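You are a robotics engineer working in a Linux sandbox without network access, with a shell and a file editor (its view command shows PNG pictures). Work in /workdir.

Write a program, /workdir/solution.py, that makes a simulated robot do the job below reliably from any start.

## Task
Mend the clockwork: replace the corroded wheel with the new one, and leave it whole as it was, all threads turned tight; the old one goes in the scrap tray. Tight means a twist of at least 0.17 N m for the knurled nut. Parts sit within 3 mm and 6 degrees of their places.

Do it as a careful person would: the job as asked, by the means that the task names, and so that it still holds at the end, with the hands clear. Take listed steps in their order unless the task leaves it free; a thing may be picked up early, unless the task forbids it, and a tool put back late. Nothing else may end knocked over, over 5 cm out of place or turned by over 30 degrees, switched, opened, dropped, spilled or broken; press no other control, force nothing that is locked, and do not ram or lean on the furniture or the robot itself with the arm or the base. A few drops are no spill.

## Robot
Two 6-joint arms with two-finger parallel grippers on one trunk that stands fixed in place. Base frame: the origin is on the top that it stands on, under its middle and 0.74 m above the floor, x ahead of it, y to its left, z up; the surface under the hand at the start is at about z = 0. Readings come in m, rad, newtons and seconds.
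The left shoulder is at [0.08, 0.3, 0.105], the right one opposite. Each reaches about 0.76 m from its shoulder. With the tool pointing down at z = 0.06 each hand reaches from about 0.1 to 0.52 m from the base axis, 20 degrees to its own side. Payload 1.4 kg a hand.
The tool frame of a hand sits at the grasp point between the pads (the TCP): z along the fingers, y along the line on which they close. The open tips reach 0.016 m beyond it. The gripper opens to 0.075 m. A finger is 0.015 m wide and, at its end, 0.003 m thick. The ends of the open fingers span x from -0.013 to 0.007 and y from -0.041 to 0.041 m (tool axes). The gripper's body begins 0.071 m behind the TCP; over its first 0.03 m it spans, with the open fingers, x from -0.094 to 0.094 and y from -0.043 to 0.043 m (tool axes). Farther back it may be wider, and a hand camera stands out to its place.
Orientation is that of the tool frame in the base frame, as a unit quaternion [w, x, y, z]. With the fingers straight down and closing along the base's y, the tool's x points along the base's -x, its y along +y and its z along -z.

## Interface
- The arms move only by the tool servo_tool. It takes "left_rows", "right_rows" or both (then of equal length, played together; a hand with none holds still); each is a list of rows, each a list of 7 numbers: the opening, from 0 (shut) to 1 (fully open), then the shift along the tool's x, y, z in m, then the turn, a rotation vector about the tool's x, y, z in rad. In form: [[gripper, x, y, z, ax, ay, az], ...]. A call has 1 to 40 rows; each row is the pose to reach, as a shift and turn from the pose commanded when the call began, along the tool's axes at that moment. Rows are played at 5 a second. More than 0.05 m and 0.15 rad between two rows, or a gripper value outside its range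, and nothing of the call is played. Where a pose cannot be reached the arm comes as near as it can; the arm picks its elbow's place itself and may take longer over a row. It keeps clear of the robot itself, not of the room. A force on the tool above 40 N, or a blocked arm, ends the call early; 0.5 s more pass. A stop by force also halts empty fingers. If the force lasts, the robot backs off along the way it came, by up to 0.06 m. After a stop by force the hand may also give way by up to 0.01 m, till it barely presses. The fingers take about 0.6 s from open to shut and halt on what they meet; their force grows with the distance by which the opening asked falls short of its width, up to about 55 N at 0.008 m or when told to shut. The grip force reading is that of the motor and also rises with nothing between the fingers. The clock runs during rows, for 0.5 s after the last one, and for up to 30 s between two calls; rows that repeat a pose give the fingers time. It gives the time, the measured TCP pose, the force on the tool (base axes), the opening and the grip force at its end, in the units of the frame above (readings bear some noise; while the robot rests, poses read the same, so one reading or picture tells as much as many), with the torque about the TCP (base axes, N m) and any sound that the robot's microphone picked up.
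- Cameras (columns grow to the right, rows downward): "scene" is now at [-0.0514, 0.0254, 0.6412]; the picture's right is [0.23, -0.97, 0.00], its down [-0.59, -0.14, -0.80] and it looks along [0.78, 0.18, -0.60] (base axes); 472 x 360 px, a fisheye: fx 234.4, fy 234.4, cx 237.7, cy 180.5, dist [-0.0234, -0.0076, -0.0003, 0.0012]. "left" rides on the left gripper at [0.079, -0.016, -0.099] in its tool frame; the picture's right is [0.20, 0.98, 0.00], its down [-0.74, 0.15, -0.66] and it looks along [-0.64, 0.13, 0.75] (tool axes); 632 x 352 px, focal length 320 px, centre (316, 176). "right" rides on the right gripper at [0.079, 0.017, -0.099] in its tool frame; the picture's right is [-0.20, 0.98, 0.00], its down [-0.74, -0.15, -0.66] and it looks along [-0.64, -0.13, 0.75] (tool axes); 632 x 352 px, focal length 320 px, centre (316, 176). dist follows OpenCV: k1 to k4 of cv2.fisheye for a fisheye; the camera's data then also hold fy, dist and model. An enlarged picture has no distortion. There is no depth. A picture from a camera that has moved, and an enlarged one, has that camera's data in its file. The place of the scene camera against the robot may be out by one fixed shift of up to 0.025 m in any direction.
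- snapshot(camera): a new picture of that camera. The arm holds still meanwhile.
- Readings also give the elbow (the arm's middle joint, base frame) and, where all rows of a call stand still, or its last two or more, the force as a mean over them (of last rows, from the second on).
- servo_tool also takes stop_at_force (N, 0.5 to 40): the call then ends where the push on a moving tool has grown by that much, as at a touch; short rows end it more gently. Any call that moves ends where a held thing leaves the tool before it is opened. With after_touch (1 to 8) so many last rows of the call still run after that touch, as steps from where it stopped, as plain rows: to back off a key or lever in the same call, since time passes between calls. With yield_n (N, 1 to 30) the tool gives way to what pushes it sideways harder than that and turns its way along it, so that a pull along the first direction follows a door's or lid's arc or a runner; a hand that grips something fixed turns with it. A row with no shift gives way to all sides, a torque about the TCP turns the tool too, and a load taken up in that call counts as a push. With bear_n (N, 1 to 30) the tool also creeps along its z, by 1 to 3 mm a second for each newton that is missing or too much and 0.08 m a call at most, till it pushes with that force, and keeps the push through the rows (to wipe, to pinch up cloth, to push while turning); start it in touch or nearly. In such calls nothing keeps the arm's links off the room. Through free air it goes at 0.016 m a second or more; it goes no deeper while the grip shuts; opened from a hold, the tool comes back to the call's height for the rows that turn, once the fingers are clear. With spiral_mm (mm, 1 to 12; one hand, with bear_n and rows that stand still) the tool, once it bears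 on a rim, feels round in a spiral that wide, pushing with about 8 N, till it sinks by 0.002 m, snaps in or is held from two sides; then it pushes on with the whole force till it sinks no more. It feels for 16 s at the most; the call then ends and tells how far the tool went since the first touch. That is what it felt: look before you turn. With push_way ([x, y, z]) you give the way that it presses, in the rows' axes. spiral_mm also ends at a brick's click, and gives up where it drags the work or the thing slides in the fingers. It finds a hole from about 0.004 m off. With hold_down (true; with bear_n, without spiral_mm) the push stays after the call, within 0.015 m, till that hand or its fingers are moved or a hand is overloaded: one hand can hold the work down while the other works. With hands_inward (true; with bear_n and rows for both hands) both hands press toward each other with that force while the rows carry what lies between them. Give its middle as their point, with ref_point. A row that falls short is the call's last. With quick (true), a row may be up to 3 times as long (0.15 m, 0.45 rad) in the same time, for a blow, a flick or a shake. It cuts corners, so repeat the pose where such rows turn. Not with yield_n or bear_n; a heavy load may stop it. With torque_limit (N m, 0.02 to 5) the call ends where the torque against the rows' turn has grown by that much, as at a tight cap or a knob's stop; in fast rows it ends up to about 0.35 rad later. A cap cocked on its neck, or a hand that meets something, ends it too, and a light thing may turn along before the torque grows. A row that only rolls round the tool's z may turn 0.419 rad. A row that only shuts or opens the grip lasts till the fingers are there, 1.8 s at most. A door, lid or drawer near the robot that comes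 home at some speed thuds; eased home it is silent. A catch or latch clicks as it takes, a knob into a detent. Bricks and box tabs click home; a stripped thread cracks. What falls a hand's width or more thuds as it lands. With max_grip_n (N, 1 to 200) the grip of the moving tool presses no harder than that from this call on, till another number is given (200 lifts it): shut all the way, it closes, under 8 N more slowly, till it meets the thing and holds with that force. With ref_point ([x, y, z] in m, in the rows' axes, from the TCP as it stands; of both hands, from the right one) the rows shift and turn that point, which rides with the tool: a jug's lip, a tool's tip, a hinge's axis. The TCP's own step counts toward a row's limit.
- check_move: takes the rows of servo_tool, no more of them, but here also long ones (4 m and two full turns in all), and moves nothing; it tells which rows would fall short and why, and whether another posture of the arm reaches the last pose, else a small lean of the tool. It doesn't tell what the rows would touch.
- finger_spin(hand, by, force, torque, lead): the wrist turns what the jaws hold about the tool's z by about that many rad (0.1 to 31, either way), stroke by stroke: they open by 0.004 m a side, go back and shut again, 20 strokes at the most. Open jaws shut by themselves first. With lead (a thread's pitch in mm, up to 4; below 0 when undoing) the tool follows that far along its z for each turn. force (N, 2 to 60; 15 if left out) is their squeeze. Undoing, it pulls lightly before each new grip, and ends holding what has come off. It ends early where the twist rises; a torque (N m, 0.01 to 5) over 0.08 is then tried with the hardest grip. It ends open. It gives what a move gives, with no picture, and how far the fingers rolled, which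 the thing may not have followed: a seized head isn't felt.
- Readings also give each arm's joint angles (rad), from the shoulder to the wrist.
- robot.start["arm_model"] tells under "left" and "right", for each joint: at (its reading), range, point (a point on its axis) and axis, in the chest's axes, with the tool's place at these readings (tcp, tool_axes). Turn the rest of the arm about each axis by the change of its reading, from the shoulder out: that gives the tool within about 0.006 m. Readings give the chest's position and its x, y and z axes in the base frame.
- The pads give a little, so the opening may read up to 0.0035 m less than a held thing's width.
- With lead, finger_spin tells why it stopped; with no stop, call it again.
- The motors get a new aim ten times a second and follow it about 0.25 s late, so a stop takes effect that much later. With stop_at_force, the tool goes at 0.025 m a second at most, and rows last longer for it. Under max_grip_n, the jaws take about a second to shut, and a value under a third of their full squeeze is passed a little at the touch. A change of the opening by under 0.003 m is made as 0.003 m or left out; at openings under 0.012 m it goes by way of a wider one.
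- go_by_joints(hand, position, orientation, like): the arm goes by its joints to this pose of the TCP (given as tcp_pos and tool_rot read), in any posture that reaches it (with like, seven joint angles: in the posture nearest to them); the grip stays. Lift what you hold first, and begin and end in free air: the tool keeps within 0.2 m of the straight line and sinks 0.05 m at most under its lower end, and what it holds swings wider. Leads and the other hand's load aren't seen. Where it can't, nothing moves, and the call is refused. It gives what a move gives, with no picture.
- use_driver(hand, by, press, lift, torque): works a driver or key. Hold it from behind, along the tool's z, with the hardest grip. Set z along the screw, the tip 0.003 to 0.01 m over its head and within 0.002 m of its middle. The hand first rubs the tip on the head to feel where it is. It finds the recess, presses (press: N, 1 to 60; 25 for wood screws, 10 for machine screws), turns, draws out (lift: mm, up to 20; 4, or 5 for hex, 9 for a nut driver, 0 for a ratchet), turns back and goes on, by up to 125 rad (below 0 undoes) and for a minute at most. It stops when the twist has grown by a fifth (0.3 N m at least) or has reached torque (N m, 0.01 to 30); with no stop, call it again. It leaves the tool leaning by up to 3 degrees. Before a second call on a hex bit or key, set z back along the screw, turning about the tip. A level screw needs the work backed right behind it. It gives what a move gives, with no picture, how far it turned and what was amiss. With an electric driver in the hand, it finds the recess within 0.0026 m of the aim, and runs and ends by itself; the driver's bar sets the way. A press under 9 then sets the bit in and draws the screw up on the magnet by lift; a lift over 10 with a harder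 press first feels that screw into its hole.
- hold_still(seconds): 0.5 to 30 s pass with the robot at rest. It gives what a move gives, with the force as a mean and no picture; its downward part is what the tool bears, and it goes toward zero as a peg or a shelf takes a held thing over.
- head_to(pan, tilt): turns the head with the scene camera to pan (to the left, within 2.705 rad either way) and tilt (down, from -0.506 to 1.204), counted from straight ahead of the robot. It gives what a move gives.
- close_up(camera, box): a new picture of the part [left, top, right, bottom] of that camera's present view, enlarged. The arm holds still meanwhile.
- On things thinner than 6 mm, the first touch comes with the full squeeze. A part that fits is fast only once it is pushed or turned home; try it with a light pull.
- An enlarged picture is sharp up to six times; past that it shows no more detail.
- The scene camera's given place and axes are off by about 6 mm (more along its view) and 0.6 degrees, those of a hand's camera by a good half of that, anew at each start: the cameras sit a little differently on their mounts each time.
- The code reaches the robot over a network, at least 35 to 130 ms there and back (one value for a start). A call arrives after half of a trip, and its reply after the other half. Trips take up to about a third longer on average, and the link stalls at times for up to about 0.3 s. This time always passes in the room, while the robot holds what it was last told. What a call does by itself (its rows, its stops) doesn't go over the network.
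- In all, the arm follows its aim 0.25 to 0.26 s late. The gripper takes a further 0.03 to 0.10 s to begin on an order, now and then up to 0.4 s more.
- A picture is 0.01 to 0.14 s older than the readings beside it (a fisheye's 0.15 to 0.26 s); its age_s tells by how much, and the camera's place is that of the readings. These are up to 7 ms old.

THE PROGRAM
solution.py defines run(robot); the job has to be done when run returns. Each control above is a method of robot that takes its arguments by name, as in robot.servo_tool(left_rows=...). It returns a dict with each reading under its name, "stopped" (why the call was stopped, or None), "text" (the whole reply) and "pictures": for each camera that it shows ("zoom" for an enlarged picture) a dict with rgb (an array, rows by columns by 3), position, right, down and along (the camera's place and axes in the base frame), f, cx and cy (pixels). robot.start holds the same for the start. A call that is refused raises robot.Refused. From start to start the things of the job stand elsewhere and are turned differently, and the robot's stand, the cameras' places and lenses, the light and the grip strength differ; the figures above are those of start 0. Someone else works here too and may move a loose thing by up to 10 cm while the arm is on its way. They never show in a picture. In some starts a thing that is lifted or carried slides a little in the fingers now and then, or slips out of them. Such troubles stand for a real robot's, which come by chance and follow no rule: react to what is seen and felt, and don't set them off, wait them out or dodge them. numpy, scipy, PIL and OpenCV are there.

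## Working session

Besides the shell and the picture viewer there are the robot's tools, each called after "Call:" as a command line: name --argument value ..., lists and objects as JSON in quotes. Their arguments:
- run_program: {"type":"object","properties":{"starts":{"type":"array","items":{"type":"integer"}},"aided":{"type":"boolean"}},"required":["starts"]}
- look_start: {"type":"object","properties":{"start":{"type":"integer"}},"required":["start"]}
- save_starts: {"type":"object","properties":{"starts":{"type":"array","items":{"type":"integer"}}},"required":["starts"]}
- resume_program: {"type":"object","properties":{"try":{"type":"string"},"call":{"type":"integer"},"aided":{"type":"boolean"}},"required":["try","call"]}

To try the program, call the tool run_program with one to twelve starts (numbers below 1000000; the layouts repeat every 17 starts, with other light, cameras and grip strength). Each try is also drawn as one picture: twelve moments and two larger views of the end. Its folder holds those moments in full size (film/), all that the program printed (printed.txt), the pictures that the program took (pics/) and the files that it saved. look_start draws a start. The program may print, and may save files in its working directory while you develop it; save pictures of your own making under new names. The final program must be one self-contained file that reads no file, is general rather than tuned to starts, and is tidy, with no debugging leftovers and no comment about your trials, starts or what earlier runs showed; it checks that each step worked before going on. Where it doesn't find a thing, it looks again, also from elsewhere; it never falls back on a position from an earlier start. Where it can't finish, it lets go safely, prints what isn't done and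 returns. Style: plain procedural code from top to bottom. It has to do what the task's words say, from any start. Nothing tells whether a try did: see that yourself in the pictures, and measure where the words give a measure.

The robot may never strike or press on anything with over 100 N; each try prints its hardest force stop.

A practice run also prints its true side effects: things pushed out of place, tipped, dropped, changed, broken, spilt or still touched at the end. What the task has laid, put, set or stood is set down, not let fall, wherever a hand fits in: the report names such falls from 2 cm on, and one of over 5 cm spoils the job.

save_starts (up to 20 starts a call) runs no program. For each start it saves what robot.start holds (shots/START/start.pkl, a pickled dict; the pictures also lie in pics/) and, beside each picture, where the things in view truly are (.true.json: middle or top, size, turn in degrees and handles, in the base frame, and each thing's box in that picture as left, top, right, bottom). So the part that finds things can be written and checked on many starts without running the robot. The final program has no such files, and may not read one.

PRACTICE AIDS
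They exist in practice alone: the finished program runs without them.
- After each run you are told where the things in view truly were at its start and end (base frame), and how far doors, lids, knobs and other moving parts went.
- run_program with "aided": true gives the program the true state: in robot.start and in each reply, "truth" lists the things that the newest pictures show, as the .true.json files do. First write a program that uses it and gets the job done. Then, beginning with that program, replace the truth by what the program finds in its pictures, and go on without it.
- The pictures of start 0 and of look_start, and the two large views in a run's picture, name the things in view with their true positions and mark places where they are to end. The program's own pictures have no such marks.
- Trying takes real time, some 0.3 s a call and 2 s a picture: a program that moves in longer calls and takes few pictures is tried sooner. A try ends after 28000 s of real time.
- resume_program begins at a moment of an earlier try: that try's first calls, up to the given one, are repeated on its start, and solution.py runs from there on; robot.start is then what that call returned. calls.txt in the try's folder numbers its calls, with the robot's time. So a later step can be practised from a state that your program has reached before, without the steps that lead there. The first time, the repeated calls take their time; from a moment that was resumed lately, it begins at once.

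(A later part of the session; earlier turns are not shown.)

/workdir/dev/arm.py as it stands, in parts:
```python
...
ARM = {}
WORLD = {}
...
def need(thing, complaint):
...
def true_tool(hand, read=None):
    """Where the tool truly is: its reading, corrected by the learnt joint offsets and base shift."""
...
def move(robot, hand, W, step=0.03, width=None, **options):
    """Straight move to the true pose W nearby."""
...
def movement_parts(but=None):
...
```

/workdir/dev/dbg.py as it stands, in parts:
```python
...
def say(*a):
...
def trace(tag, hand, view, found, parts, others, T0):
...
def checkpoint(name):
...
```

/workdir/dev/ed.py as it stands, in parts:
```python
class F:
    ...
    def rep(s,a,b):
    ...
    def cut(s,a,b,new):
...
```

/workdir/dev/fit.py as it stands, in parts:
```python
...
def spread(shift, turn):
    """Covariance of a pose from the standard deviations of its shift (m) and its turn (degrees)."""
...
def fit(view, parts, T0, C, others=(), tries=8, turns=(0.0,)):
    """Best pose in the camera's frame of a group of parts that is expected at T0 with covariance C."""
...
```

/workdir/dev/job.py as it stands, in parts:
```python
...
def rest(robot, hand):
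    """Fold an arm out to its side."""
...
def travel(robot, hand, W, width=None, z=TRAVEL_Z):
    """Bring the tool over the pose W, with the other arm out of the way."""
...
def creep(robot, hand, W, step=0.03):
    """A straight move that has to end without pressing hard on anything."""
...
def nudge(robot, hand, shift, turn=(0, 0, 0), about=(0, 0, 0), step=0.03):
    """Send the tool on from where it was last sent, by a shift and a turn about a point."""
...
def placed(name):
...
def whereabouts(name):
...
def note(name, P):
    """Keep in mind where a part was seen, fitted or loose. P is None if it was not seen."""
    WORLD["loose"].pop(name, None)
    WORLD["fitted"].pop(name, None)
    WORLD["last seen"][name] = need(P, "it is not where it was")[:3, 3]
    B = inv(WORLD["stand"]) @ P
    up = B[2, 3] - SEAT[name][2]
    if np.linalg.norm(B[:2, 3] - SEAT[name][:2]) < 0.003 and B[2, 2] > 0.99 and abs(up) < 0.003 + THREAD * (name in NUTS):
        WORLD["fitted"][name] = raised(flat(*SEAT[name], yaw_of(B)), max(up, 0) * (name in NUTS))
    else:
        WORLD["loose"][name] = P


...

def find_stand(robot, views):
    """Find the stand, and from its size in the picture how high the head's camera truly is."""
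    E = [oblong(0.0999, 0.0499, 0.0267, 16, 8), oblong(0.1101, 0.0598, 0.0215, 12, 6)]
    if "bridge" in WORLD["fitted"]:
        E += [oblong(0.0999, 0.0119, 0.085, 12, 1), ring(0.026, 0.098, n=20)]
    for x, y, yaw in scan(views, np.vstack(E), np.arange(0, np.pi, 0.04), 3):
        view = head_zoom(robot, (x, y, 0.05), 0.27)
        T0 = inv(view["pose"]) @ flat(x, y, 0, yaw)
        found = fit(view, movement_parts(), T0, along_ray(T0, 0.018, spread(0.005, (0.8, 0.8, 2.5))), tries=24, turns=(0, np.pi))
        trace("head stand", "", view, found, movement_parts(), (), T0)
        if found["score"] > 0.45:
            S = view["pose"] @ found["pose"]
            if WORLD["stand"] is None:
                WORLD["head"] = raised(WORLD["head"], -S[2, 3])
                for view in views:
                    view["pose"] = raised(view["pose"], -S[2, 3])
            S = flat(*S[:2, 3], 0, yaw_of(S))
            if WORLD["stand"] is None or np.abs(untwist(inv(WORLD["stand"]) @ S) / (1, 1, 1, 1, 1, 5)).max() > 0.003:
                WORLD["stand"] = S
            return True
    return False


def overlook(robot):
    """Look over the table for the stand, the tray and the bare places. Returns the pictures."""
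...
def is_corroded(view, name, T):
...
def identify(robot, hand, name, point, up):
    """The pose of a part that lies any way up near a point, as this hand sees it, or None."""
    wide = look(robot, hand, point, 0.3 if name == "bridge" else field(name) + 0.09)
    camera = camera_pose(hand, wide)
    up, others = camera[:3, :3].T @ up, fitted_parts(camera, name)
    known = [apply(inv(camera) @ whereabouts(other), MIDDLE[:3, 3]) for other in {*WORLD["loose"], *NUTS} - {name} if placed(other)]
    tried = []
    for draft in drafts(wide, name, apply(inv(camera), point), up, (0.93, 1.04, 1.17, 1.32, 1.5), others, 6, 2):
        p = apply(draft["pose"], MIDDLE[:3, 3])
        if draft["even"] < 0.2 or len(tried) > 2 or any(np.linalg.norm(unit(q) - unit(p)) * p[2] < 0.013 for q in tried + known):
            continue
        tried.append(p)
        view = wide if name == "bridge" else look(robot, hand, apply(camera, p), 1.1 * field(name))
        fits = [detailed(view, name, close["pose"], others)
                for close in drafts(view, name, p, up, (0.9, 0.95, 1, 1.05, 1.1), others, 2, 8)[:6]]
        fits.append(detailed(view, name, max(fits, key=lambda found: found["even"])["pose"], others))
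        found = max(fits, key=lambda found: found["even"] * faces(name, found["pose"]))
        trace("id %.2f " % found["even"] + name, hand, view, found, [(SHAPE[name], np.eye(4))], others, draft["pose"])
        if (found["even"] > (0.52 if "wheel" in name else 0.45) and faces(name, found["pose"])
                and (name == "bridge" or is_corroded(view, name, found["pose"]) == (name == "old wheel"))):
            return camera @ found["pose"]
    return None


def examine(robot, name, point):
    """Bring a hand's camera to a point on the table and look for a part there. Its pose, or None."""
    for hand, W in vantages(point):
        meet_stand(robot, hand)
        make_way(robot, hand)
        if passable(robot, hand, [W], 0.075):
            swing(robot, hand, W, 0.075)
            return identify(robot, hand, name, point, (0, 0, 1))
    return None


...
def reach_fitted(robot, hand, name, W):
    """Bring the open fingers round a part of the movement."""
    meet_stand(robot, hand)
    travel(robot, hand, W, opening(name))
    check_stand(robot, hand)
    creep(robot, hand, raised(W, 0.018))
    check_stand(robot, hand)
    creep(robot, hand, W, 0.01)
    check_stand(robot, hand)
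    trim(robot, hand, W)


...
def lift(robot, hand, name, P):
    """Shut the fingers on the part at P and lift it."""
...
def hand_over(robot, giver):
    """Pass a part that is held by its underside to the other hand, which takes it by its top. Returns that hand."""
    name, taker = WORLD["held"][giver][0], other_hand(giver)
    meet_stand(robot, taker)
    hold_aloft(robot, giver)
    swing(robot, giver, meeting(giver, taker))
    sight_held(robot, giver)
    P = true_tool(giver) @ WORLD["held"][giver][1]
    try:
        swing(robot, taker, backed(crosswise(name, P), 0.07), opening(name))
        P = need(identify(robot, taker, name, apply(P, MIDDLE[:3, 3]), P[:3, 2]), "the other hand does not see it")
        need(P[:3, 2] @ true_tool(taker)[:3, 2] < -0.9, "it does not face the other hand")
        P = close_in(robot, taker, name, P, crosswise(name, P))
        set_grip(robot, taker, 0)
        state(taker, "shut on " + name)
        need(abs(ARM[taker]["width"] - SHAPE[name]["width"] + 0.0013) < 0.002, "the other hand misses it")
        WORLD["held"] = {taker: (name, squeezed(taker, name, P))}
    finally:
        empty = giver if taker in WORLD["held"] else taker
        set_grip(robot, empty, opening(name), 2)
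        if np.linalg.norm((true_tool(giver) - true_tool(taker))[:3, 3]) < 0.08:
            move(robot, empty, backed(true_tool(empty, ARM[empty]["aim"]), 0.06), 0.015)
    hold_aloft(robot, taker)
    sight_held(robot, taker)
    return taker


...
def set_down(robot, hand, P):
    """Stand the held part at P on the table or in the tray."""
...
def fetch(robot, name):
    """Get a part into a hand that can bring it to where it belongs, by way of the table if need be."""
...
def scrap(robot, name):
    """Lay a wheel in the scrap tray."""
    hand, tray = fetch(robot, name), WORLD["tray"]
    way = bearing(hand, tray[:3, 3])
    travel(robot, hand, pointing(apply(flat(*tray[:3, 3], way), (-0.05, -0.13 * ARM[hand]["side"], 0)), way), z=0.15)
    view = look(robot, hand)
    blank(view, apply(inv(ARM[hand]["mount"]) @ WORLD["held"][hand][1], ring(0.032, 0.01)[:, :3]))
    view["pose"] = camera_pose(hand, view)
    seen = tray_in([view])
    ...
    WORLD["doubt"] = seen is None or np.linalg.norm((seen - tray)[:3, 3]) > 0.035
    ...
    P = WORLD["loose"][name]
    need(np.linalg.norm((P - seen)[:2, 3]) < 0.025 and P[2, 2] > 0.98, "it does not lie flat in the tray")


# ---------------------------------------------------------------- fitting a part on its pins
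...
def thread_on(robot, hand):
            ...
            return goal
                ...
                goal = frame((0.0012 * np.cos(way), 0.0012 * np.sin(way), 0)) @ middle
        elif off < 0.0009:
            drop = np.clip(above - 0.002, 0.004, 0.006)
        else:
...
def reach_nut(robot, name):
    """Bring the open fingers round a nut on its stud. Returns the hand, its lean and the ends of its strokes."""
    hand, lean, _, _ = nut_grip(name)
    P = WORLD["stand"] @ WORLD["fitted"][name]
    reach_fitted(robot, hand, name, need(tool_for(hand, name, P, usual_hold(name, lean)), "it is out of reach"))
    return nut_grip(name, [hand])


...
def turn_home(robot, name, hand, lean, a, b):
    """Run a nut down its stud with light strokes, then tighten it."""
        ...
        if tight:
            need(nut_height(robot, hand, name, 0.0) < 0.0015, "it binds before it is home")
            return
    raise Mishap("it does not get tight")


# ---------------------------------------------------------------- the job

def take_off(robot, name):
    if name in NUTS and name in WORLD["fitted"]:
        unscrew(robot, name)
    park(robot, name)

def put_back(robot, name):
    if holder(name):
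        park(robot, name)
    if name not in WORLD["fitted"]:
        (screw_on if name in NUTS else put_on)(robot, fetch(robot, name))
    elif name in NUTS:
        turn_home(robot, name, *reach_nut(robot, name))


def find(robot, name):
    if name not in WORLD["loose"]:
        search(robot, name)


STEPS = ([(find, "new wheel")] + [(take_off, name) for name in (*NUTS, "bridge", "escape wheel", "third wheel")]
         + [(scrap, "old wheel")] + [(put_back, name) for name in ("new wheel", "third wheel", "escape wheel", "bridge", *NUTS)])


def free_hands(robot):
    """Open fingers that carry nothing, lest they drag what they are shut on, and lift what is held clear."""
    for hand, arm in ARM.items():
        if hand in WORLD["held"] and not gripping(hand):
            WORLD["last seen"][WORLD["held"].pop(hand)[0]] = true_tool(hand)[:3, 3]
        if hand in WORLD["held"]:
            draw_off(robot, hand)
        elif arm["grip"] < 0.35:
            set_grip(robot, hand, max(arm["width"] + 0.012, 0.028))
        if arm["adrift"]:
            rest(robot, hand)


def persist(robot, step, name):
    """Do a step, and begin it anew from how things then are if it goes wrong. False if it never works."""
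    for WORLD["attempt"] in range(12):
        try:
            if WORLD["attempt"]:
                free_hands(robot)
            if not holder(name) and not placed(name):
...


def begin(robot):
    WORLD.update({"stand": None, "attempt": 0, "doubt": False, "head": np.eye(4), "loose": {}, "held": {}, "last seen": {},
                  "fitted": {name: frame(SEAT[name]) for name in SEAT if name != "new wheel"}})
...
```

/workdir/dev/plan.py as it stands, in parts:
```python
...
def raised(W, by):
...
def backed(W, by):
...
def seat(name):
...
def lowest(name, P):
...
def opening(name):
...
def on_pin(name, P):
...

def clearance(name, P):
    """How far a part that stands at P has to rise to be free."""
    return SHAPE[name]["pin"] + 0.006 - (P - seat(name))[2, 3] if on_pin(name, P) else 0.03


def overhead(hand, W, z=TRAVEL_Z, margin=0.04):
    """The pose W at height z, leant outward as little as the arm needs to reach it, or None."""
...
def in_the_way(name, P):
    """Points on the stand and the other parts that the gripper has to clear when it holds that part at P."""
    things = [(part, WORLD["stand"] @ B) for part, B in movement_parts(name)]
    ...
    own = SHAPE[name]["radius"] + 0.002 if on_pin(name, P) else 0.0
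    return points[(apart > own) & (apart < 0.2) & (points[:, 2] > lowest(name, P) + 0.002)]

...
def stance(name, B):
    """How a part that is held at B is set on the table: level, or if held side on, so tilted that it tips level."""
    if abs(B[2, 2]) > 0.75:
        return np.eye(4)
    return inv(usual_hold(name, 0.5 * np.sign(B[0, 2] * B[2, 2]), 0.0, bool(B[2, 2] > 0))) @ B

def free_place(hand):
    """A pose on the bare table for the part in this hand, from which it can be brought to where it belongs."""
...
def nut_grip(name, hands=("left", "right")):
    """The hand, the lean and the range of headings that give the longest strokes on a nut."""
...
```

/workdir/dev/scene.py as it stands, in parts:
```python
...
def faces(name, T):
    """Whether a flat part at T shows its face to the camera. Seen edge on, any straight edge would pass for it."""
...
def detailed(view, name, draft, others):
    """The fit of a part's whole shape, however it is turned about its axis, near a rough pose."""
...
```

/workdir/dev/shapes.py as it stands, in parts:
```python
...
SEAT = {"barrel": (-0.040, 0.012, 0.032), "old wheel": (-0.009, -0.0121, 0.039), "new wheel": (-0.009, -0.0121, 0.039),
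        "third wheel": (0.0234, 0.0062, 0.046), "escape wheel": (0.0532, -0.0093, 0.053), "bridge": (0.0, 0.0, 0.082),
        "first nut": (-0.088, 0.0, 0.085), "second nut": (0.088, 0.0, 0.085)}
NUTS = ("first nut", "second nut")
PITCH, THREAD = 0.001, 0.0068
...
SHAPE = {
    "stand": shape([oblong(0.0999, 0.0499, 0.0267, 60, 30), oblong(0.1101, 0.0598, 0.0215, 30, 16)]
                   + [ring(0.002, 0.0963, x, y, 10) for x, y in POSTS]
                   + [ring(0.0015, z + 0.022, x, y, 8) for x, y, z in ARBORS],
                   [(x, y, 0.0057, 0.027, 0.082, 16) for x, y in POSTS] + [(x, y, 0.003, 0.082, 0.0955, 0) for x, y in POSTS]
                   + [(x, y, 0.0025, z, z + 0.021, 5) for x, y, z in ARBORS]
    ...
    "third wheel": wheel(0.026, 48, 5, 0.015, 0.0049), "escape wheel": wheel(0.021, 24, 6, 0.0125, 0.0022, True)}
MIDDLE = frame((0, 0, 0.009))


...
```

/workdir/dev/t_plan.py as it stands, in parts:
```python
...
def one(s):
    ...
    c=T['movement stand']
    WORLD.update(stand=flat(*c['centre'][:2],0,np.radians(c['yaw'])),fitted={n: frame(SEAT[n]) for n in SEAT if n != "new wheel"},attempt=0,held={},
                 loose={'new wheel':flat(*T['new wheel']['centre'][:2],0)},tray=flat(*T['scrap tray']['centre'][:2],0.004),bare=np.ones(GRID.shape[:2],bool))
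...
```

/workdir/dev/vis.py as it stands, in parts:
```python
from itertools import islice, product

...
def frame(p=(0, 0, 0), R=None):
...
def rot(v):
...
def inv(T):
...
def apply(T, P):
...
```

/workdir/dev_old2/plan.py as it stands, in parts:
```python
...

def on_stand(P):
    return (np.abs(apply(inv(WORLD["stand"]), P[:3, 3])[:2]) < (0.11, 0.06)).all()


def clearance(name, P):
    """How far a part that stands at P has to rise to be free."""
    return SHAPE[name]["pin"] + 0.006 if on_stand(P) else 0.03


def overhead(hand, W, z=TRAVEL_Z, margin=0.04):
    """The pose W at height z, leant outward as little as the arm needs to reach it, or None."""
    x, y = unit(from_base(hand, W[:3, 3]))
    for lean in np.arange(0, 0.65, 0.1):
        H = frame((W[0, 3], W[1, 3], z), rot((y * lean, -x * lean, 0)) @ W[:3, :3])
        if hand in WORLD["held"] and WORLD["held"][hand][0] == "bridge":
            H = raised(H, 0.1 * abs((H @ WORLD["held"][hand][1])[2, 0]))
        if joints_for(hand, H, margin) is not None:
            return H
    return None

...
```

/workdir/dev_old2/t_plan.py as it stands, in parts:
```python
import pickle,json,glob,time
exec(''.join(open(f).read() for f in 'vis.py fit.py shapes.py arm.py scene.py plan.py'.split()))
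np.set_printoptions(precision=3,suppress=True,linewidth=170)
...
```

```bash
cd /workdir/dev; export OMP_NUM_THREADS=1 OPENBLAS_NUM_THREADS=1; cp -r ../dev ../dev_old3; python3 - <<'E'
from ed import F
J=lambda: F('job.py'); P=lambda: F('plan.py')
F('vis.py').rep('from itertools import','from collections import Counter\nfrom itertools import')
F('shapes.py').rep('MIDDLE = frame((0, 0, 0.009))','MIDDLE = frame((0, 0, 0.009))\nFLIP = frame((0, 0, 0.0185), rot((np.pi, 0, 0)))')
# identify
J().cut('        fits.append(detailed','    return None','''        best = max(fits, key=lambda found: found["even"] * faces(name, found["pose"]))["pose"]
        found = max((detailed(view, name, T, others) for T in (best, best @ FLIP, best)), key=lambda found: found["even"])
        trace("id %.2f " % found["even"] + name, hand, view, found, [(SHAPE[name], np.eye(4))], others, draft["pose"])
        if (found["score"] > 0.48 and found["even"] > (0.52 if "wheel" in name else 0.35) and faces(name, found["pose"])
                and (name == "bridge" or is_corroded(view, name, found["pose"]) == (name == "old wheel"))):
            return camera @ found["pose"]
''')
J().rep('for T in (best, best @ FLIP, best))','for T in (best, best @ FLIP))')
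J().rep('''            return identify(robot, hand, name, point, (0, 0, 1))
''','''            P = identify(robot, hand, name, point, (0, 0, 1))
            return P if P is not None and -0.025 < lowest(name, P) < (0.11 if on_stand(P) else 0.05) else None
''')
J().rep('''    if np.linalg.norm(B[:2, 3] - SEAT[name][:2]) < 0.003 and B[2, 2] > 0.99 and abs(up) < 0.003 + THREAD * (name in NUTS):
''','''    true = B[2, 2] > 0.99 and (name != "bridge" or B[0, 0] > 0.99)
    if true and np.linalg.norm(B[:2, 3] - SEAT[name][:2]) < 0.003 and abs(up) < 0.003 + THREAD * (name in NUTS):
''')
J().rep('''    WORLD["fitted"].pop(name, None)
    WORLD["last seen"][name] = need(''','''    WORLD["fitted"].pop(name, None)
    WORLD["done"].discard(name)
    WORLD["last seen"][name] = need(''')
# audit
J().rep('''def find_stand(robot, views):''','''def check_fitted(view, T):
    """Give up for lost the parts that do not show in their places on the stand, which is at T in the camera's frame."""
    for name in {*WORLD["fitted"]} - {"barrel"}:
        part = SHAPE[name]["plain"] if name in NUTS else SHAPE[name]
        found = fit(view, [(part, np.eye(4))], T @ WORLD["fitted"][name], spread(0.0006, (1, 1, 2)),
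                    [(other, T @ B) for other, B in movement_parts(name)[1:]], 2, SHAPE[name]["turns"])
        say("audit", name, "%.2f" % found["score"], found["count"])
        if found["score"] < 0.25 and found["count"] > 0.4 * len(part["edges"]):
            WORLD["last seen"][name] = whereabouts(name)[:3, 3]
            WORLD["done"].discard(name)
            del WORLD["fitted"][name]


def find_stand(robot, views):''')
J().rep('''        if found["score"] > 0.45:
            S = view["pose"] @ found["pose"]
''','''        if found["score"] > (0.45 if WORLD["stand"] is None else 0.36):
            S = view["pose"] @ found["pose"]
''')
J().rep('''                WORLD["stand"] = S
            return True''','''                WORLD["stand"] = S
            check_fitted(view, found["pose"])
            return True''')
# approach
J().rep('''            travel(robot, hand, W, opening(name))
            return lift(''','''            travel(robot, hand, W, opening(name))
            if true_tool(hand)[:3, 2] @ W[:3, 2] < 0.985 or W[2, 2] > -0.93:
                creep(robot, hand, need(overhead(hand, backed(W, 0.08), backed(W, 0.08)[2, 3]), "it is out of reach"))
            return lift(''')
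J().rep('''        need(P[:3, 2] @ true_tool(taker)[:3, 2] < -0.9, "it does not face the other hand")
''','''        if P[:3, 2] @ true_tool(taker)[:3, 2] > 0.9:
            WORLD["held"][giver] = name, WORLD["held"][giver][1] @ FLIP
        need(P[:3, 2] @ true_tool(taker)[:3, 2] < -0.9, "it does not face the other hand")
''')
J().rep('''            move(robot, empty, backed(true_tool(empty, ARM[empty]["aim"]), 0.06), 0.015)''','''            move(robot, empty, backed(true_tool(empty, ARM[empty]["aim"]), 0.045), 0.015)''')
J().rep('''    need(np.linalg.norm((P - seen)[:2, 3]) < 0.025 and P[2, 2] > 0.98, "it does not lie flat in the tray")
''','''    need(np.linalg.norm((P - seen)[:2, 3]) < 0.025 and P[2, 2] > 0.98, "it does not lie flat in the tray")
    WORLD["done"].add(name)
''')
J().rep('''"it binds before it is home")
''','''"it binds before it is home")
            WORLD["done"].add(name)
''')
J().rep('''    hand, lean, _, _ = nut_grip(name)
''','''    hand, lean, _, _ = nut_grip(name)
    WORLD["done"].discard(name)
''')
# threading
J().rep('''        elif off < 0.0009:
            drop = np.clip(above - 0.002, 0.004, 0.006)''','''        elif above < -0.0014 and off < 0.003:
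            nudge(robot, hand, (0, 0, -0.004), step=0.003)
            continue
        elif off < 0.0009:
            drop = np.clip(above - 0.002, 0.004, 0.006)''')
J().cut('def put_back','def free_hands','''def put_back(robot, name):
    if name in WORLD["fitted"]:
        turn_home(robot, name, *reach_nut(robot, name))
    else:
        (screw_on if name in NUTS else put_on)(robot, fetch(robot, name))


def inspect(robot, name):
    overlook(robot)


def not_done():
    """The parts that are not yet as they are to end, in the order in which they are due."""
    return [name for name in STACK if name not in WORLD["done" if name in ("old wheel", *NUTS) else "fitted"]]


def next_step():
    """The step that is due as things now are, and the name of its part."""
    if WORLD["doubt"]:
        return inspect, "movement"
    for name, _ in WORLD["held"].values():
        return park, name
    for name in STACK:
        if not placed(name):
            return search, name
    top_down = [name for name in STACK[::-1] if name in WORLD["fitted"]]
    for name, P in WORLD["loose"].items():
        if on_stand(P) and not (on_pin(name, P) and name in NUTS and P[2, 2] > 0.99 and name in WORLD["fitted"]):
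            return (take_off, top_down[0]) if buried(name) else (park, name)
    for name in not_done():
        if name not in NUTS and top_down and STACK.index(top_down[0]) > STACK.index(name):
            return take_off, top_down[0]
        return scrap if name == "old wheel" else put_back, name
    return inspect, "whole job"


''')
J().rep(' and not (on_pin(name, P) and name in NUTS and P[2, 2] > 0.99 and name in WORLD["fitted"])','')
J().cut('def persist','def begin','''def attempt(robot, step, name):
    """Try a step. If it goes wrong, leave the hands so that any other step can follow, and return False."""
    try:
        step(robot, name)
        return True
    except (Mishap, robot.Refused, np.linalg.LinAlgError) as mishap:
        print(f"{name}: {mishap}")
        say("MISHAP", name, mishap)
    if step is not free_hands:
        attempt(robot, free_hands, name)
    return False


def withdraw(robot, name):
    """Set down whatever is still held, and fold the arms away."""
    for hand in list(WORLD["held"]):
        set_down(robot, hand, free_place(hand))
    for hand in ARM:
        rest(robot, hand)


''')
J().rep('def free_hands(robot):','def free_hands(robot, _):')
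J().rep('def withdraw(robot, name):','def withdraw(robot, _):')
J().rep('def inspect(robot, name):','def inspect(robot, _):')
J().rep('"loose": {}, "held": {}, "last seen": {},','"loose": {}, "held": {}, "last seen": {}, "done": set(),')
J().rep('''# ---------------------------------------------------------------- the job
''','''# ---------------------------------------------------------------- the job

STACK = ("old wheel", "new wheel", "third wheel", "escape wheel", "bridge", *NUTS)

''')
# plan
P().rep('''def clearance(name, P):
    """How far a part that stands at P has to rise to be free."""
    return SHAPE[name]["pin"] + 0.006 - (P - seat(name))[2, 3] if on_pin(name, P) else 0.03
''','''def on_stand(P):
    return np.all(np.abs(apply(inv(WORLD["stand"]) @ P, MIDDLE[:3, 3])[:2]) < (0.115, 0.065))


def buried(name):
    """Whether a part that has fallen into the movement lies under parts that can be taken off."""
    own = apply(WORLD["loose"][name], SHAPE[name]["surface"])
    for other in {*WORLD["fitted"]} - {"barrel"}:
        points = apply(WORLD["stand"] @ WORLD["fitted"][other], SHAPE[other]["surface"])
        near = np.linalg.norm((points - own.mean(0))[:, :2], axis=1) < SHAPE[name]["radius"] + 0.025 * (other == "bridge")
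        if np.any(near & (points[:, 2] > own[:, 2].max())):
            return True
    return False


def clearance(name, P):
    """How far a part that stands at P has to rise to be free."""
    return seat(name)[2, 3] + SHAPE[name]["pin"] + 0.006 - lowest(name, P) if on_pin(name, P) else 0.03
''')
P().rep('''    """Points on the stand and the other parts that the gripper has to clear when it holds that part at P."""''','''    """Points on and under the stand and the other parts, which the gripper has to clear to take that part at P."""''')
P().rep('''    return points[(apart > own) & (apart < 0.2) & (points[:, 2] > lowest(name, P) + 0.002)]''','''    points = np.vstack([points[(apart > own) & (apart < 0.2)] - (0, 0, down) for down in (0, 0.02, 0.04, 0.06)])
    return points[points[:, 2] > lowest(name, P) + 0.002]''')
P().rep('''    if abs(B[2, 2]) > 0.75:
        return np.eye(4)
''','''    if abs(B[2, 2]) > 0.75:
        return np.eye(4) if B[2, 2] < 0 else raised(FLIP, -lowest(name, FLIP))
''')
E
cat > full.py <<'E'


def main(robot, fresh=True):
    if fresh:
        begin(robot)
    tried = Counter()
    while True:
        step, name = next_step()
        WORLD["attempt"] = tried[step, name]
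        tried[step, name] += 1
        if WORLD["attempt"] == 12:
            break
        checkpoint("%s_%s" % (step.__name__, name.split()[0]))
        say("=====", step.__name__, name, WORLD["attempt"])
        if attempt(robot, step, name) and next_step() == (step, name) == (inspect, "whole job"):
            break
    for WORLD["attempt"] in range(4):
        if attempt(robot, withdraw, "hands"):
            break
    print("Not done:", ", ".join(not_done())) if not_done() else print("Done.")
E
cat inj.py full.py > e15.py; ./mk e15.py; sed -i 's/held={},/held={},done=set(),/' t_plan.py; time python3 t_plan.py | cut -c1-220 | head -8
```

```text
 0 [0.21 0.09] l0.00 4.0 l0.00 4.0 l0.00/-0.3 l0.00/0.8 l0.00/0.6 l0.00/0.6 | l0.00/-0.1 l0.00/0.0 l0.00/0.0 l0.00/0.0 l0.00/-0.8 l0.00/0.5 3s
 1 [ 0.2  -0.02] l0.00 4.0 l0.15 4.0 l0.00/0.5 l0.15/-0.6 l0.00/0.1 l0.00/0.0 | l0.00/0.1 l0.00/0.0 l0.00/0.0 l0.00/0.5 l0.00/0.0 l0.00/0.0 5s
 2 [ 0.08 -0.16] l0.00 4.0 l0.30 2.2 l0.00/1.3 l0.15/0.0 l0.00/0.8 l0.00/0.0 | l0.15/-0.0 l0.00/0.0 l0.15/0.0 l0.00/1.0 l0.00/0.0 l0.30/0.0 6s
 3 [ 0.35 -0.21] l0.00 4.0 r0.00 4.0 l0.15/0.4 r0.00/0.1 r0.00/0.1 l0.00/-0.1 | r0.00/-0.1 r0.00/0.0 r0.00/0.0 l0.15/0.0 l0.00/0.0 r0.00/0.0 5s
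 4 [ 0.11 -0.07] l0.00 4.0 l0.15 4.0 l0.00/0.6 l0.15/-0.5 l0.00/-0.1 l0.00/0.1 | l0.00/0.1 l0.00/0.0 l0.00/0.0 l0.00/-1.5 l0.00/0.0 l0.00/-0.3 5s
 5 [0.17 0.  ] l0.00 4.0 l0.00 4.0 l0.00/-0.1 l0.15/0.1 l0.00/-0.0 l0.00/0.1 | l0.00/-0.1 l0.00/0.0 l0.00/0.0 l0.00/1.0 l0.00/-0.5 l0.00/0.5 5s
 6 [ 0.18 -0.24] l0.00 4.0 r0.00 4.0 r0.15/-0.7 r0.00/0.2 r0.00/0.1 l0.00/0.0 | r0.00/-0.7 r0.00/0.0 r0.00/0.0 r0.15/0.5 l0.00/0.8 r0.00/0.0 5s
 7 [ 0.28 -0.31] l0.00 4.0 r0.00 4.0 l0.00/0.6 r0.00/0.1 l0.00/-0.1 l0.00/0.1 | r0.00/0.0 l0.00/0.0 r0.00/0.0 l0.00/-1.0 l0.00/0.0 r0.00/0.0 4s
real	0m43.289s
user	1m18.927s
sys	0m1.621s
```

Call:
run_program --starts '[63,65,66,67,57,53,68,69]'

```text
start 63: the program ran to its end; ended at 670 s after 562 calls; force stops 0; side effects: none; picture: runs/025_start63/film.png
truly, at the start (base frame, m): movement stand middle [0.278, -0.018, 0.048], turned -81.0 degrees; spring barrel middle [0.284, 0.024, 0.043], turned -81.0 degrees; third wheel middle [0.287, -0.04, 0.059], turned -81.0 degrees; escape wheel middle [0.276, -0.072, 0.066], turned -81.0 degrees; new wheel middle [0.372, -0.224, 0.014], turned -46.0 degrees; dial bridge middle [0.278, -0.017, 0.09], turned -81.0 degrees; knurled nut middle [0.265, 0.07, 0.091], turned -81.0 degrees; knurled nut middle [0.291, -0.105, 0.091], turned -81.0 degrees; corroded wheel middle [0.264, -0.01, 0.052], turned -81.0 degrees; movement scrap top [0.445, 0.28, 0.004], turned -90.0 degrees; scrap tray middle [0.445, 0.28, 0.011], turned -90.0 degrees; peg board middle [0.343, -0.286, 0.012], turned -86.0 degrees; dinner candle middle [0.45, 0.45, 0.038], turned -90.0 degrees; short candle cup middle [0.34, 0.465, 0.018], turned -90.0 degrees; dinner candle middle [0.45,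 0.51, 0.038], turned -90.0 degrees; lens board middle [0.35, -0.51, 0.037], turned 0.0 degrees
truly, at the end (base frame, m): movement stand middle [0.278, -0.017, 0.048], turned -81.0 degrees; spring barrel middle [0.284, 0.024, 0.043], turned -81.0 degrees; third wheel middle [0.288, -0.039, 0.059], turned -102.0 degrees; escape wheel middle [0.277, -0.071, 0.066], turned -67.0 degrees; new wheel middle [0.265, -0.01, 0.052], turned -7.0 degrees; dial bridge middle [0.278, -0.017, 0.09], turned -82.0 degrees; knurled nut middle [0.265, 0.07, 0.091], turned -103.0 degrees; knurled nut middle [0.291, -0.105, 0.091], turned -103.0 degrees; corroded wheel middle [0.444, 0.282, 0.017], turned 49.0 degrees; movement scrap top [0.445, 0.28, 0.004], turned -90.0 degrees; eye hood middle [0.249, -0.51, 0.031], turned 0.0 degrees; drip pan middle [0.24, 0.461, 0.005], turned -90.0 degrees; dividing fin middle [0.24, -0.65, 0.03], turned -90.0 degrees; lens board middle [0.349, -0.517, 0.037], turned 1.0 degrees; short candle cup middle [0.34, 0.465, 0.018], turned -90.0 degrees; short candle cup middle [0.34, 0.54, 0.018], turned -90.0 degrees
INJECTED drop of old wheel at [0.443 0.244 0.14 ]
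old wheel: the arm was stopped
Done.

start 65: the program ran to its end; ended at 2438 s after 928 calls; force stops 0; side effects: none; picture: runs/025_start65/film.png
truly, at the start (base frame, m): movement stand middle [0.358, 0.195, 0.048], turned -62.0 degrees; spring barrel middle [0.35, 0.236, 0.043], turned -62.0 degrees; third wheel middle [0.374, 0.177, 0.059], turned -62.0 degrees; escape wheel middle [0.374, 0.144, 0.066], turned -62.0 degrees; new wheel middle [0.153, 0.037, 0.013], turned -31.0 degrees; dial bridge middle [0.358, 0.195, 0.09], turned -62.0 degrees; knurled nut middle [0.317, 0.273, 0.091], turned -62.0 degrees; knurled nut middle [0.399, 0.117, 0.091], turned -62.0 degrees; corroded wheel middle [0.343, 0.197, 0.052], turned -62.0 degrees; movement scrap top [0.395, 0.43, 0.004], turned -90.0 degrees; card carrier middle [0.39, -0.36, 0.029], turned 0.0 degrees; lens board middle [0.3, -0.36, 0.037], turned 0.0 degrees; scrap tray middle [0.395, 0.43, 0.011], turned -90.0 degrees; eye hood middle [0.199, -0.36, 0.031], turned 0.0 degrees; peg board middle [0.28, -0.125, 0.012], turned -90.0 degrees; leaflet middle [0.596, 0.112, 0.133], turned -90.0 degrees
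truly, at the end (base frame, m): movement stand middle [0.358, 0.195, 0.048], turned -62.0 degrees; spring barrel middle [0.349, 0.236, 0.043], turned -62.0 degrees; third wheel middle [0.262, 0.442, 0.013], turned -87.0 degrees; escape wheel middle [0.294, 0.013, 0.013], turned -66.0 degrees; new wheel middle [0.343, 0.197, 0.052], turned 2.0 degrees; dial bridge middle [0.217, 0.139, 0.008], turned -79.0 degrees; knurled nut middle [0.286, 0.355, 0.007], turned -165.0 degrees; knurled nut middle [0.299, 0.085, 0.007], turned -160.0 degrees; corroded wheel middle [0.397, 0.439, 0.017], turned 76.0 degrees; movement scrap top [0.395, 0.43, 0.004], turned -90.0 degrees; dividing fin middle [0.19, -0.5, 0.03], turned -90.0 degrees; eye hood middle [0.199, -0.36, 0.031], turned 0.0 degrees; lens board middle [0.3, -0.36, 0.037], turned 0.0 degrees; scrap tray middle [0.395, 0.43, 0.011], turned -90.0 degrees; dinner candle middle [0.4, 0.6, 0.038], turned -90.0 degrees; card carrier middle [0.39, -0.36, 0.029], turned 0.0 degrees
INJECTED drop of second nut at [0.295 0.08  0.139]
second nut: the arm was stopped
INJECTED drop of third wheel at [0.366 0.288 0.142]
third wheel: the arm was stopped
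third wheel: it is nowhere to be seen
third wheel: it is nowhere to be seen
third wheel: it is nowhere to be seen
third wheel: it is nowhere to be seen
INJECTED drop of old wheel at [0.384 0.253 0.144]
old wheel: the arm was stopped
new wheel: it is not where it was
third wheel: the hands cannot meet
third wheel: the hands cannot meet
third wheel: the hands cannot meet
third wheel: the hands cannot meet
third wheel: the hands cannot meet
third wheel: the hands cannot meet
third wheel: the hands cannot meet
third wheel: the hands cannot meet
third wheel: the hands cannot meet
third wheel: the hands cannot meet
third wheel: the hands cannot meet
third wheel: the hands cannot meet
third wheel: the hands cannot meet
Not done: third wheel, escape wheel, bridge, first nut, second nut

start 66: the program ran to its end; ended at 6892 s after 1315 calls; force stops 0; side effects: none; picture: runs/025_start66/film.png
truly, at the start (base frame, m): movement stand middle [0.203, 0.06, 0.048], turned -21.0 degrees; spring barrel middle [0.17, 0.085, 0.043], turned -21.0 degrees; escape wheel middle [0.249, 0.033, 0.066], turned -21.0 degrees; new wheel middle [0.191, -0.094, 0.013], turned 62.0 degrees; dial bridge middle [0.203, 0.06, 0.09], turned -21.0 degrees; knurled nut middle [0.12, 0.091, 0.091], turned -21.0 degrees; knurled nut middle [0.285, 0.029, 0.091], turned -21.0 degrees; corroded wheel middle [0.19, 0.052, 0.052], turned -21.0 degrees; movement scrap top [0.445, 0.28, 0.004], turned -90.0 degrees; scrap tray middle [0.445, 0.28, 0.011], turned -90.0 degrees; peg board middle [0.323, -0.191, 0.012], turned -98.0 degrees; dinner candle middle [0.45, 0.45, 0.038], turned -90.0 degrees; short candle cup middle [0.34, 0.465, 0.018], turned -90.0 degrees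; dinner candle middle [0.45, 0.51, 0.038], turned -90.0 degrees; lens board middle [0.35, -0.51, 0.037], turned 0.0 degrees; card carrier middle [0.44, -0.51, 0.029], turned 0.0 degrees
truly, at the end (base frame, m): movement stand middle [0.203, 0.06, 0.048], turned -21.0 degrees; spring barrel middle [0.169, 0.085, 0.043], turned -21.0 degrees; third wheel middle [0.227, 0.058, 0.059], turned -41.0 degrees; escape wheel middle [0.249, 0.033, 0.066], turned 4.0 degrees; new wheel middle [0.19, 0.052, 0.052], turned 85.0 degrees; dial bridge middle [0.263, 0.175, 0.04], turned 77.0 degrees; knurled nut middle [0.265, 0.167, 0.007], turned -100.0 degrees; knurled nut middle [0.321, 0.149, 0.007], turned 6.0 degrees; corroded wheel middle [0.452, 0.28, 0.017], turned 111.0 degrees; movement scrap top [0.446, 0.28, 0.004], turned -90.0 degrees; eye hood middle [0.249, -0.51, 0.031], turned 0.0 degrees; drip pan middle [0.24, 0.461, 0.005], turned -90.0 degrees; drip pan middle [0.24, 0.543, 0.005], turned -90.0 degrees; drip pan middle [0.24, 0.625, 0.005], turned -90.0 degrees; short candle cup middle [0.34, 0.465, 0.018], turned -90.0 degrees; short candle cup middle [0.34, 0.54, 0.018], turned -90.0 degrees
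INJECTED drop of bridge at [0.269 0.186 0.138]
bridge: the arm was stopped
bridge: it is nowhere to be seen
bridge: it is nowhere to be seen
INJECTED drop of escape wheel at [0.297 0.352 0.14 ]
escape wheel: the arm was stopped
INJECTED drop of old wheel at [0.387 0.156 0.148]
old wheel: the arm was stopped
bridge: it is not where it was
bridge: it is nowhere to be seen
bridge: it is not where it was
bridge: it is nowhere to be seen
bridge: it is nowhere to be seen
bridge: it is nowhere to be seen
bridge: it is nowhere to be seen
bridge: it is nowhere to be seen
bridge: it is nowhere to be seen
bridge: it is nowhere to be seen
Not done: bridge, first nut, second nut

start 67: the program ran to its end; ended at 741 s after 601 calls; force stops 0; side effects: none; picture: runs/025_start67/film.png
truly, at the start (base frame, m): movement stand middle [0.21, 0.01, 0.048], turned -84.0 degrees; spring barrel middle [0.218, 0.051, 0.043], turned -84.0 degrees; third wheel middle [0.219, -0.012, 0.059], turned -84.0 degrees; escape wheel middle [0.207, -0.044, 0.066], turned -84.0 degrees; new wheel middle [0.222, -0.31, 0.025], turned -105.0 degrees; dial bridge middle [0.21, 0.01, 0.09], turned -84.0 degrees; knurled nut middle [0.201, 0.098, 0.091], turned -84.0 degrees; knurled nut middle [0.219, -0.077, 0.091], turned -84.0 degrees; corroded wheel middle [0.197, 0.018, 0.052], turned -84.0 degrees; movement scrap top [0.445, 0.28, 0.004], turned -90.0 degrees; scrap tray middle [0.445, 0.28, 0.011], turned -90.0 degrees; dinner candle middle [0.45, 0.45, 0.038], turned -90.0 degrees; peg board middle [0.254, -0.302, 0.012], turned -60.0 degrees; short candle cup middle [0.34, 0.465, 0.018], turned -90.0 degrees; dinner candle middle [0.45, 0.51, 0.038], turned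 -90.0 degrees; lens board middle [0.35, -0.51, 0.037], turned 0.0 degrees
truly, at the end (base frame, m): movement stand middle [0.21, 0.01, 0.048], turned -84.0 degrees; spring barrel middle [0.218, 0.051, 0.043], turned -84.0 degrees; third wheel middle [0.219, -0.012, 0.059], turned -134.0 degrees; escape wheel middle [0.207, -0.044, 0.066], turned -74.0 degrees; new wheel middle [0.198, 0.018, 0.052], turned 7.0 degrees; dial bridge middle [0.21, 0.011, 0.09], turned -85.0 degrees; knurled nut middle [0.201, 0.098, 0.091], turned 113.0 degrees; knurled nut middle [0.22, -0.077, 0.091], turned -109.0 degrees; corroded wheel middle [0.446, 0.282, 0.017], turned -16.0 degrees; movement scrap top [0.445, 0.28, 0.004], turned -90.0 degrees; eye hood middle [0.249, -0.51, 0.031], turned 0.0 degrees; drip pan middle [0.24, 0.461, 0.005], turned -90.0 degrees; drip pan middle [0.24, 0.543, 0.005], turned -90.0 degrees; dividing fin middle [0.24, -0.65, 0.03], turned -90.0 degrees; short candle cup middle [0.34, 0.465, 0.018], turned -90.0 degrees; lens board middle [0.35, -0.51, 0.037], turned 0.0 degrees
INJECTED drop of second nut at [ 0.248 -0.158  0.139]
second nut: the arm was stopped
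INJECTED drop of first nut at [0.258 0.175 0.139]
first nut: the arm was stopped
INJECTED drop of third wheel at [ 0.28  -0.063  0.137]
third wheel: the arm was stopped
first nut: row 2 steps farther than a row can; nothing moved
second nut: it is not where it was
Done.

start 57: the program ran to its end; ended at 722 s after 604 calls; force stops 0; side effects: none; picture: runs/025_start57/film.png
truly, at the start (base frame, m): movement stand middle [0.3, -0.017, 0.048], turned -82.0 degrees; spring barrel middle [0.307, 0.025, 0.043], turned -82.0 degrees; third wheel middle [0.31, -0.039, 0.059], turned -82.0 degrees; escape wheel middle [0.298, -0.071, 0.066], turned -82.0 degrees; new wheel middle [0.176, -0.239, 0.014], turned 113.0 degrees; dial bridge middle [0.3, -0.017, 0.09], turned -82.0 degrees; knurled nut middle [0.288, 0.071, 0.091], turned -82.0 degrees; knurled nut middle [0.312, -0.104, 0.091], turned -82.0 degrees; corroded wheel middle [0.287, -0.009, 0.052], turned -82.0 degrees; movement scrap top [0.445, 0.28, 0.004], turned -90.0 degrees; scrap tray middle [0.445, 0.28, 0.011], turned -90.0 degrees; peg board middle [0.291, -0.27, 0.012], turned -116.0 degrees; dinner candle middle [0.45, 0.45, 0.038], turned -90.0 degrees; short candle cup middle [0.34, 0.465, 0.018], turned -90.0 degrees; dinner candle middle [0.45, 0.51, 0.038], turned -90.0 degrees; lens board middle [0.35, -0.51, 0.037], turned 0.0 degrees
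truly, at the end (base frame, m): movement stand middle [0.301, -0.017, 0.048], turned -82.0 degrees; spring barrel middle [0.307, 0.025, 0.043], turned -82.0 degrees; third wheel middle [0.31, -0.039, 0.059], turned 40.0 degrees; escape wheel middle [0.299, -0.07, 0.066], turned -36.0 degrees; new wheel middle [0.288, -0.009, 0.052], turned 173.0 degrees; dial bridge middle [0.301, -0.017, 0.09], turned -82.0 degrees; knurled nut middle [0.288, 0.071, 0.091], turned -108.0 degrees; knurled nut middle [0.313, -0.104, 0.091], turned 176.0 degrees; corroded wheel middle [0.448, 0.282, 0.017], turned -9.0 degrees; movement scrap top [0.445, 0.28, 0.004], turned -90.0 degrees; eye hood middle [0.249, -0.51, 0.031], turned 0.0 degrees; drip pan middle [0.24, 0.461, 0.005], turned -90.0 degrees; drip pan middle [0.24, 0.543, 0.005], turned -90.0 degrees; dividing fin middle [0.24, -0.65, 0.03], turned -90.0 degrees; short candle cup middle [0.34, 0.465, 0.018], turned -90.0 degrees; lens board middle [0.35, -0.513, 0.037], turned 0.0 degrees
INJECTED drop of escape wheel at [ 0.333 -0.115  0.138]
escape wheel: the arm was stopped
INJECTED drop of old wheel at [0.437 0.286 0.141]
old wheel: the arm was stopped
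INJECTED drop of third wheel at [ 0.332 -0.101  0.142]
third wheel: the arm was stopped
escape wheel: the fingers do not get round it
escape wheel: the fingers do not get round it
second nut: it is not where it was
Done.

start 53: the program ran to its end; ended at 749 s after 718 calls; force stops 0; side effects: none; picture: runs/025_start53/film.png
truly, at the start (base frame, m): movement stand middle [0.387, 0.112, 0.048], turned -46.0 degrees; spring barrel middle [0.368, 0.149, 0.043], turned -46.0 degrees; third wheel middle [0.407, 0.099, 0.059], turned -46.0 degrees; escape wheel middle [0.417, 0.067, 0.066], turned -46.0 degrees; new wheel middle [0.081, -0.16, 0.013], turned -22.0 degrees; dial bridge middle [0.387, 0.112, 0.09], turned -46.0 degrees; knurled nut middle [0.326, 0.176, 0.091], turned -46.0 degrees; knurled nut middle [0.447, 0.048, 0.091], turned -46.0 degrees; corroded wheel middle [0.372, 0.11, 0.052], turned -46.0 degrees; movement scrap top [0.445, 0.43, 0.004], turned -90.0 degrees; lens board middle [0.35, -0.36, 0.037], turned 0.0 degrees; card carrier middle [0.44, -0.36, 0.029], turned 0.0 degrees; scrap tray middle [0.445, 0.43, 0.011], turned -90.0 degrees; eye hood middle [0.249, -0.36, 0.031], turned 0.0 degrees; leaflet middle [0.658, 0.199, 0.133], turned -93.0 degrees; peg board middle [0.209, -0.105, 0.012], turned -78.0 degrees
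truly, at the end (base frame, m): movement stand middle [0.387, 0.112, 0.048], turned -46.0 degrees; spring barrel middle [0.368, 0.149, 0.043], turned -46.0 degrees; third wheel middle [0.407, 0.1, 0.059], turned -7.0 degrees; escape wheel middle [0.416, 0.067, 0.066], turned 177.0 degrees; new wheel middle [0.371, 0.111, 0.052], turned 105.0 degrees; dial bridge middle [0.387, 0.112, 0.09], turned -47.0 degrees; knurled nut middle [0.326, 0.176, 0.091], turned 2.0 degrees; knurled nut middle [0.447, 0.048, 0.091], turned 166.0 degrees; corroded wheel middle [0.449, 0.433, 0.017], turned 4.0 degrees; movement scrap top [0.445, 0.43, 0.004], turned -90.0 degrees; dividing fin middle [0.24, -0.5, 0.03], turned -90.0 degrees; eye hood middle [0.249, -0.36, 0.031], turned 0.0 degrees; lens board middle [0.35, -0.36, 0.037], turned 0.0 degrees; scrap tray middle [0.445, 0.43, 0.011], turned -90.0 degrees; dinner candle middle [0.45, 0.6, 0.038], turned -90.0 degrees; card carrier middle [0.44, -0.36, 0.029], turned 0.0 degrees
INJECTED drop of first nut at [0.296 0.23  0.14 ]
first nut: the arm was stopped
new wheel: the arm fell short
new wheel: the arm fell short
INJECTED drop of new wheel at [ 0.231 -0.094  0.145]
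new wheel: the arm was stopped
INJECTED drop of escape wheel at [0.429 0.069 0.087]
escape wheel: the arm was stopped
escape wheel: the fingers do not get round it
first nut: row 2 steps farther than a row can; nothing moved
Done.

start 68: the program ran to its end; ended at 687 s after 617 calls; force stops 0; side effects: none; picture: runs/025_start68/film.png
truly, at the start (base frame, m): movement stand middle [0.226, 0.327, 0.048], turned -100.0 degrees; third wheel middle [0.227, 0.302, 0.059], turned -100.0 degrees; escape wheel middle [0.207, 0.276, 0.066], turned -100.0 degrees; new wheel middle [0.214, 0.09, 0.013], turned -42.0 degrees; dial bridge middle [0.226, 0.327, 0.09], turned -100.0 degrees; knurled nut middle [0.21, 0.24, 0.091], turned -100.0 degrees; corroded wheel middle [0.215, 0.338, 0.052], turned -100.0 degrees; movement scrap top [0.395, 0.48, 0.004], turned -90.0 degrees; card carrier middle [0.39, -0.31, 0.029], turned 0.0 degrees; lens board middle [0.3, -0.31, 0.037], turned 0.0 degrees; scrap tray middle [0.395, 0.48, 0.011], turned -90.0 degrees; eye hood middle [0.199, -0.31, 0.031], turned 0.0 degrees; leaflet middle [0.553, 0.096, 0.133], turned -96.0 degrees; slide rail middle [0.43, -0.595, 0.011], turned -90.0 degrees; peg board middle [0.23, 0.01, 0.012], turned -112.0 degrees; leaflet middle [0.604, -0.585, 0.133], turned -90.0 degrees
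truly, at the end (base frame, m): movement stand middle [0.226, 0.326, 0.048], turned -100.0 degrees; spring barrel middle [0.245, 0.364, 0.043], turned -100.0 degrees; third wheel middle [0.228, 0.302, 0.059], turned -87.0 degrees; escape wheel middle [0.207, 0.276, 0.066], turned -111.0 degrees; new wheel middle [0.216, 0.337, 0.052], turned 76.0 degrees; dial bridge middle [0.225, 0.327, 0.09], turned -100.0 degrees; knurled nut middle [0.242, 0.413, 0.091], turned -26.0 degrees; knurled nut middle [0.21, 0.24, 0.091], turned 119.0 degrees; corroded wheel middle [0.399, 0.485, 0.017], turned -53.0 degrees; movement scrap top [0.395, 0.48, 0.004], turned -90.0 degrees; dividing fin middle [0.19, -0.45, 0.03], turned -90.0 degrees; eye hood middle [0.199, -0.31, 0.031], turned 0.0 degrees; lens board middle [0.3, -0.31, 0.037], turned 0.0 degrees; scrap tray middle [0.395, 0.48, 0.011], turned -90.0 degrees; card carrier middle [0.39, -0.31, 0.029], turned 0.0 degrees; slide rail middle [0.43, -0.595, 0.011], turned -90.0 degrees
INJECTED drop of first nut at [0.348 0.346 0.143]
first nut: the arm was stopped
INJECTED drop of old wheel at [0.362 0.352 0.16 ]
old wheel: the arm was stopped
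INJECTED drop of escape wheel at [0.241 0.263 0.15 ]
escape wheel: the arm was stopped
first nut: row 2 steps farther than a row can; nothing moved
Done.

start 69: the program ran to its end; ended at 737 s after 626 calls; force stops 0; side effects: none; picture: runs/025_start69/film.png
truly, at the start (base frame, m): movement stand middle [0.367, 0.141, 0.048], turned -86.0 degrees; spring barrel middle [0.377, 0.181, 0.043], turned -86.0 degrees; third wheel middle [0.375, 0.118, 0.059], turned -86.0 degrees; escape wheel middle [0.361, 0.087, 0.066], turned -86.0 degrees; new wheel middle [0.198, -0.023, 0.013], turned 52.0 degrees; dial bridge middle [0.367, 0.141, 0.09], turned -86.0 degrees; knurled nut middle [0.362, 0.229, 0.091], turned -86.0 degrees; knurled nut middle [0.373, 0.053, 0.091], turned -86.0 degrees; corroded wheel middle [0.355, 0.149, 0.052], turned -86.0 degrees; movement scrap top [0.445, 0.38, 0.004], turned -90.0 degrees; scrap tray middle [0.445, 0.38, 0.011], turned -90.0 degrees; lens board middle [0.35, -0.41, 0.037], turned 0.0 degrees; card carrier middle [0.44, -0.41, 0.029], turned 0.0 degrees; peg board middle [0.33, -0.175, 0.012], turned -90.0 degrees; eye hood middle [0.249, -0.41, 0.031], turned 0.0 degrees; dinner candle middle [0.45, 0.55, 0.038], turned -90.0 degrees
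truly, at the end (base frame, m): movement stand middle [0.368, 0.141, 0.048], turned -86.0 degrees; spring barrel middle [0.377, 0.182, 0.043], turned -86.0 degrees; third wheel middle [0.376, 0.118, 0.059], turned -134.0 degrees; escape wheel middle [0.362, 0.087, 0.066], turned 28.0 degrees; new wheel middle [0.355, 0.149, 0.052], turned 41.0 degrees; dial bridge middle [0.368, 0.141, 0.09], turned -86.0 degrees; knurled nut middle [0.362, 0.229, 0.091], turned 117.0 degrees; knurled nut middle [0.373, 0.053, 0.091], turned 154.0 degrees; corroded wheel middle [0.448, 0.385, 0.017], turned 69.0 degrees; movement scrap top [0.445, 0.38, 0.004], turned -90.0 degrees; dividing fin middle [0.24, -0.55, 0.03], turned -90.0 degrees; eye hood middle [0.249, -0.41, 0.031], turned 0.0 degrees; short candle cup middle [0.34, 0.565, 0.018], turned -90.0 degrees; lens board middle [0.35, -0.41, 0.037], turned 0.0 degrees; dinner candle middle [0.45, 0.55, 0.038], turned -90.0 degrees; scrap tray middle [0.445, 0.38, 0.011], turned -90.0 degrees
INJECTED drop of second nut at [0.252 0.066 0.139]
second nut: the arm was stopped
INJECTED drop of old wheel at [0.39  0.205 0.144]
old wheel: the arm was stopped
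INJECTED drop of new wheel at [0.296 0.071 0.138]
new wheel: the arm was stopped
new wheel: the fingers do not get round it
Done.
```

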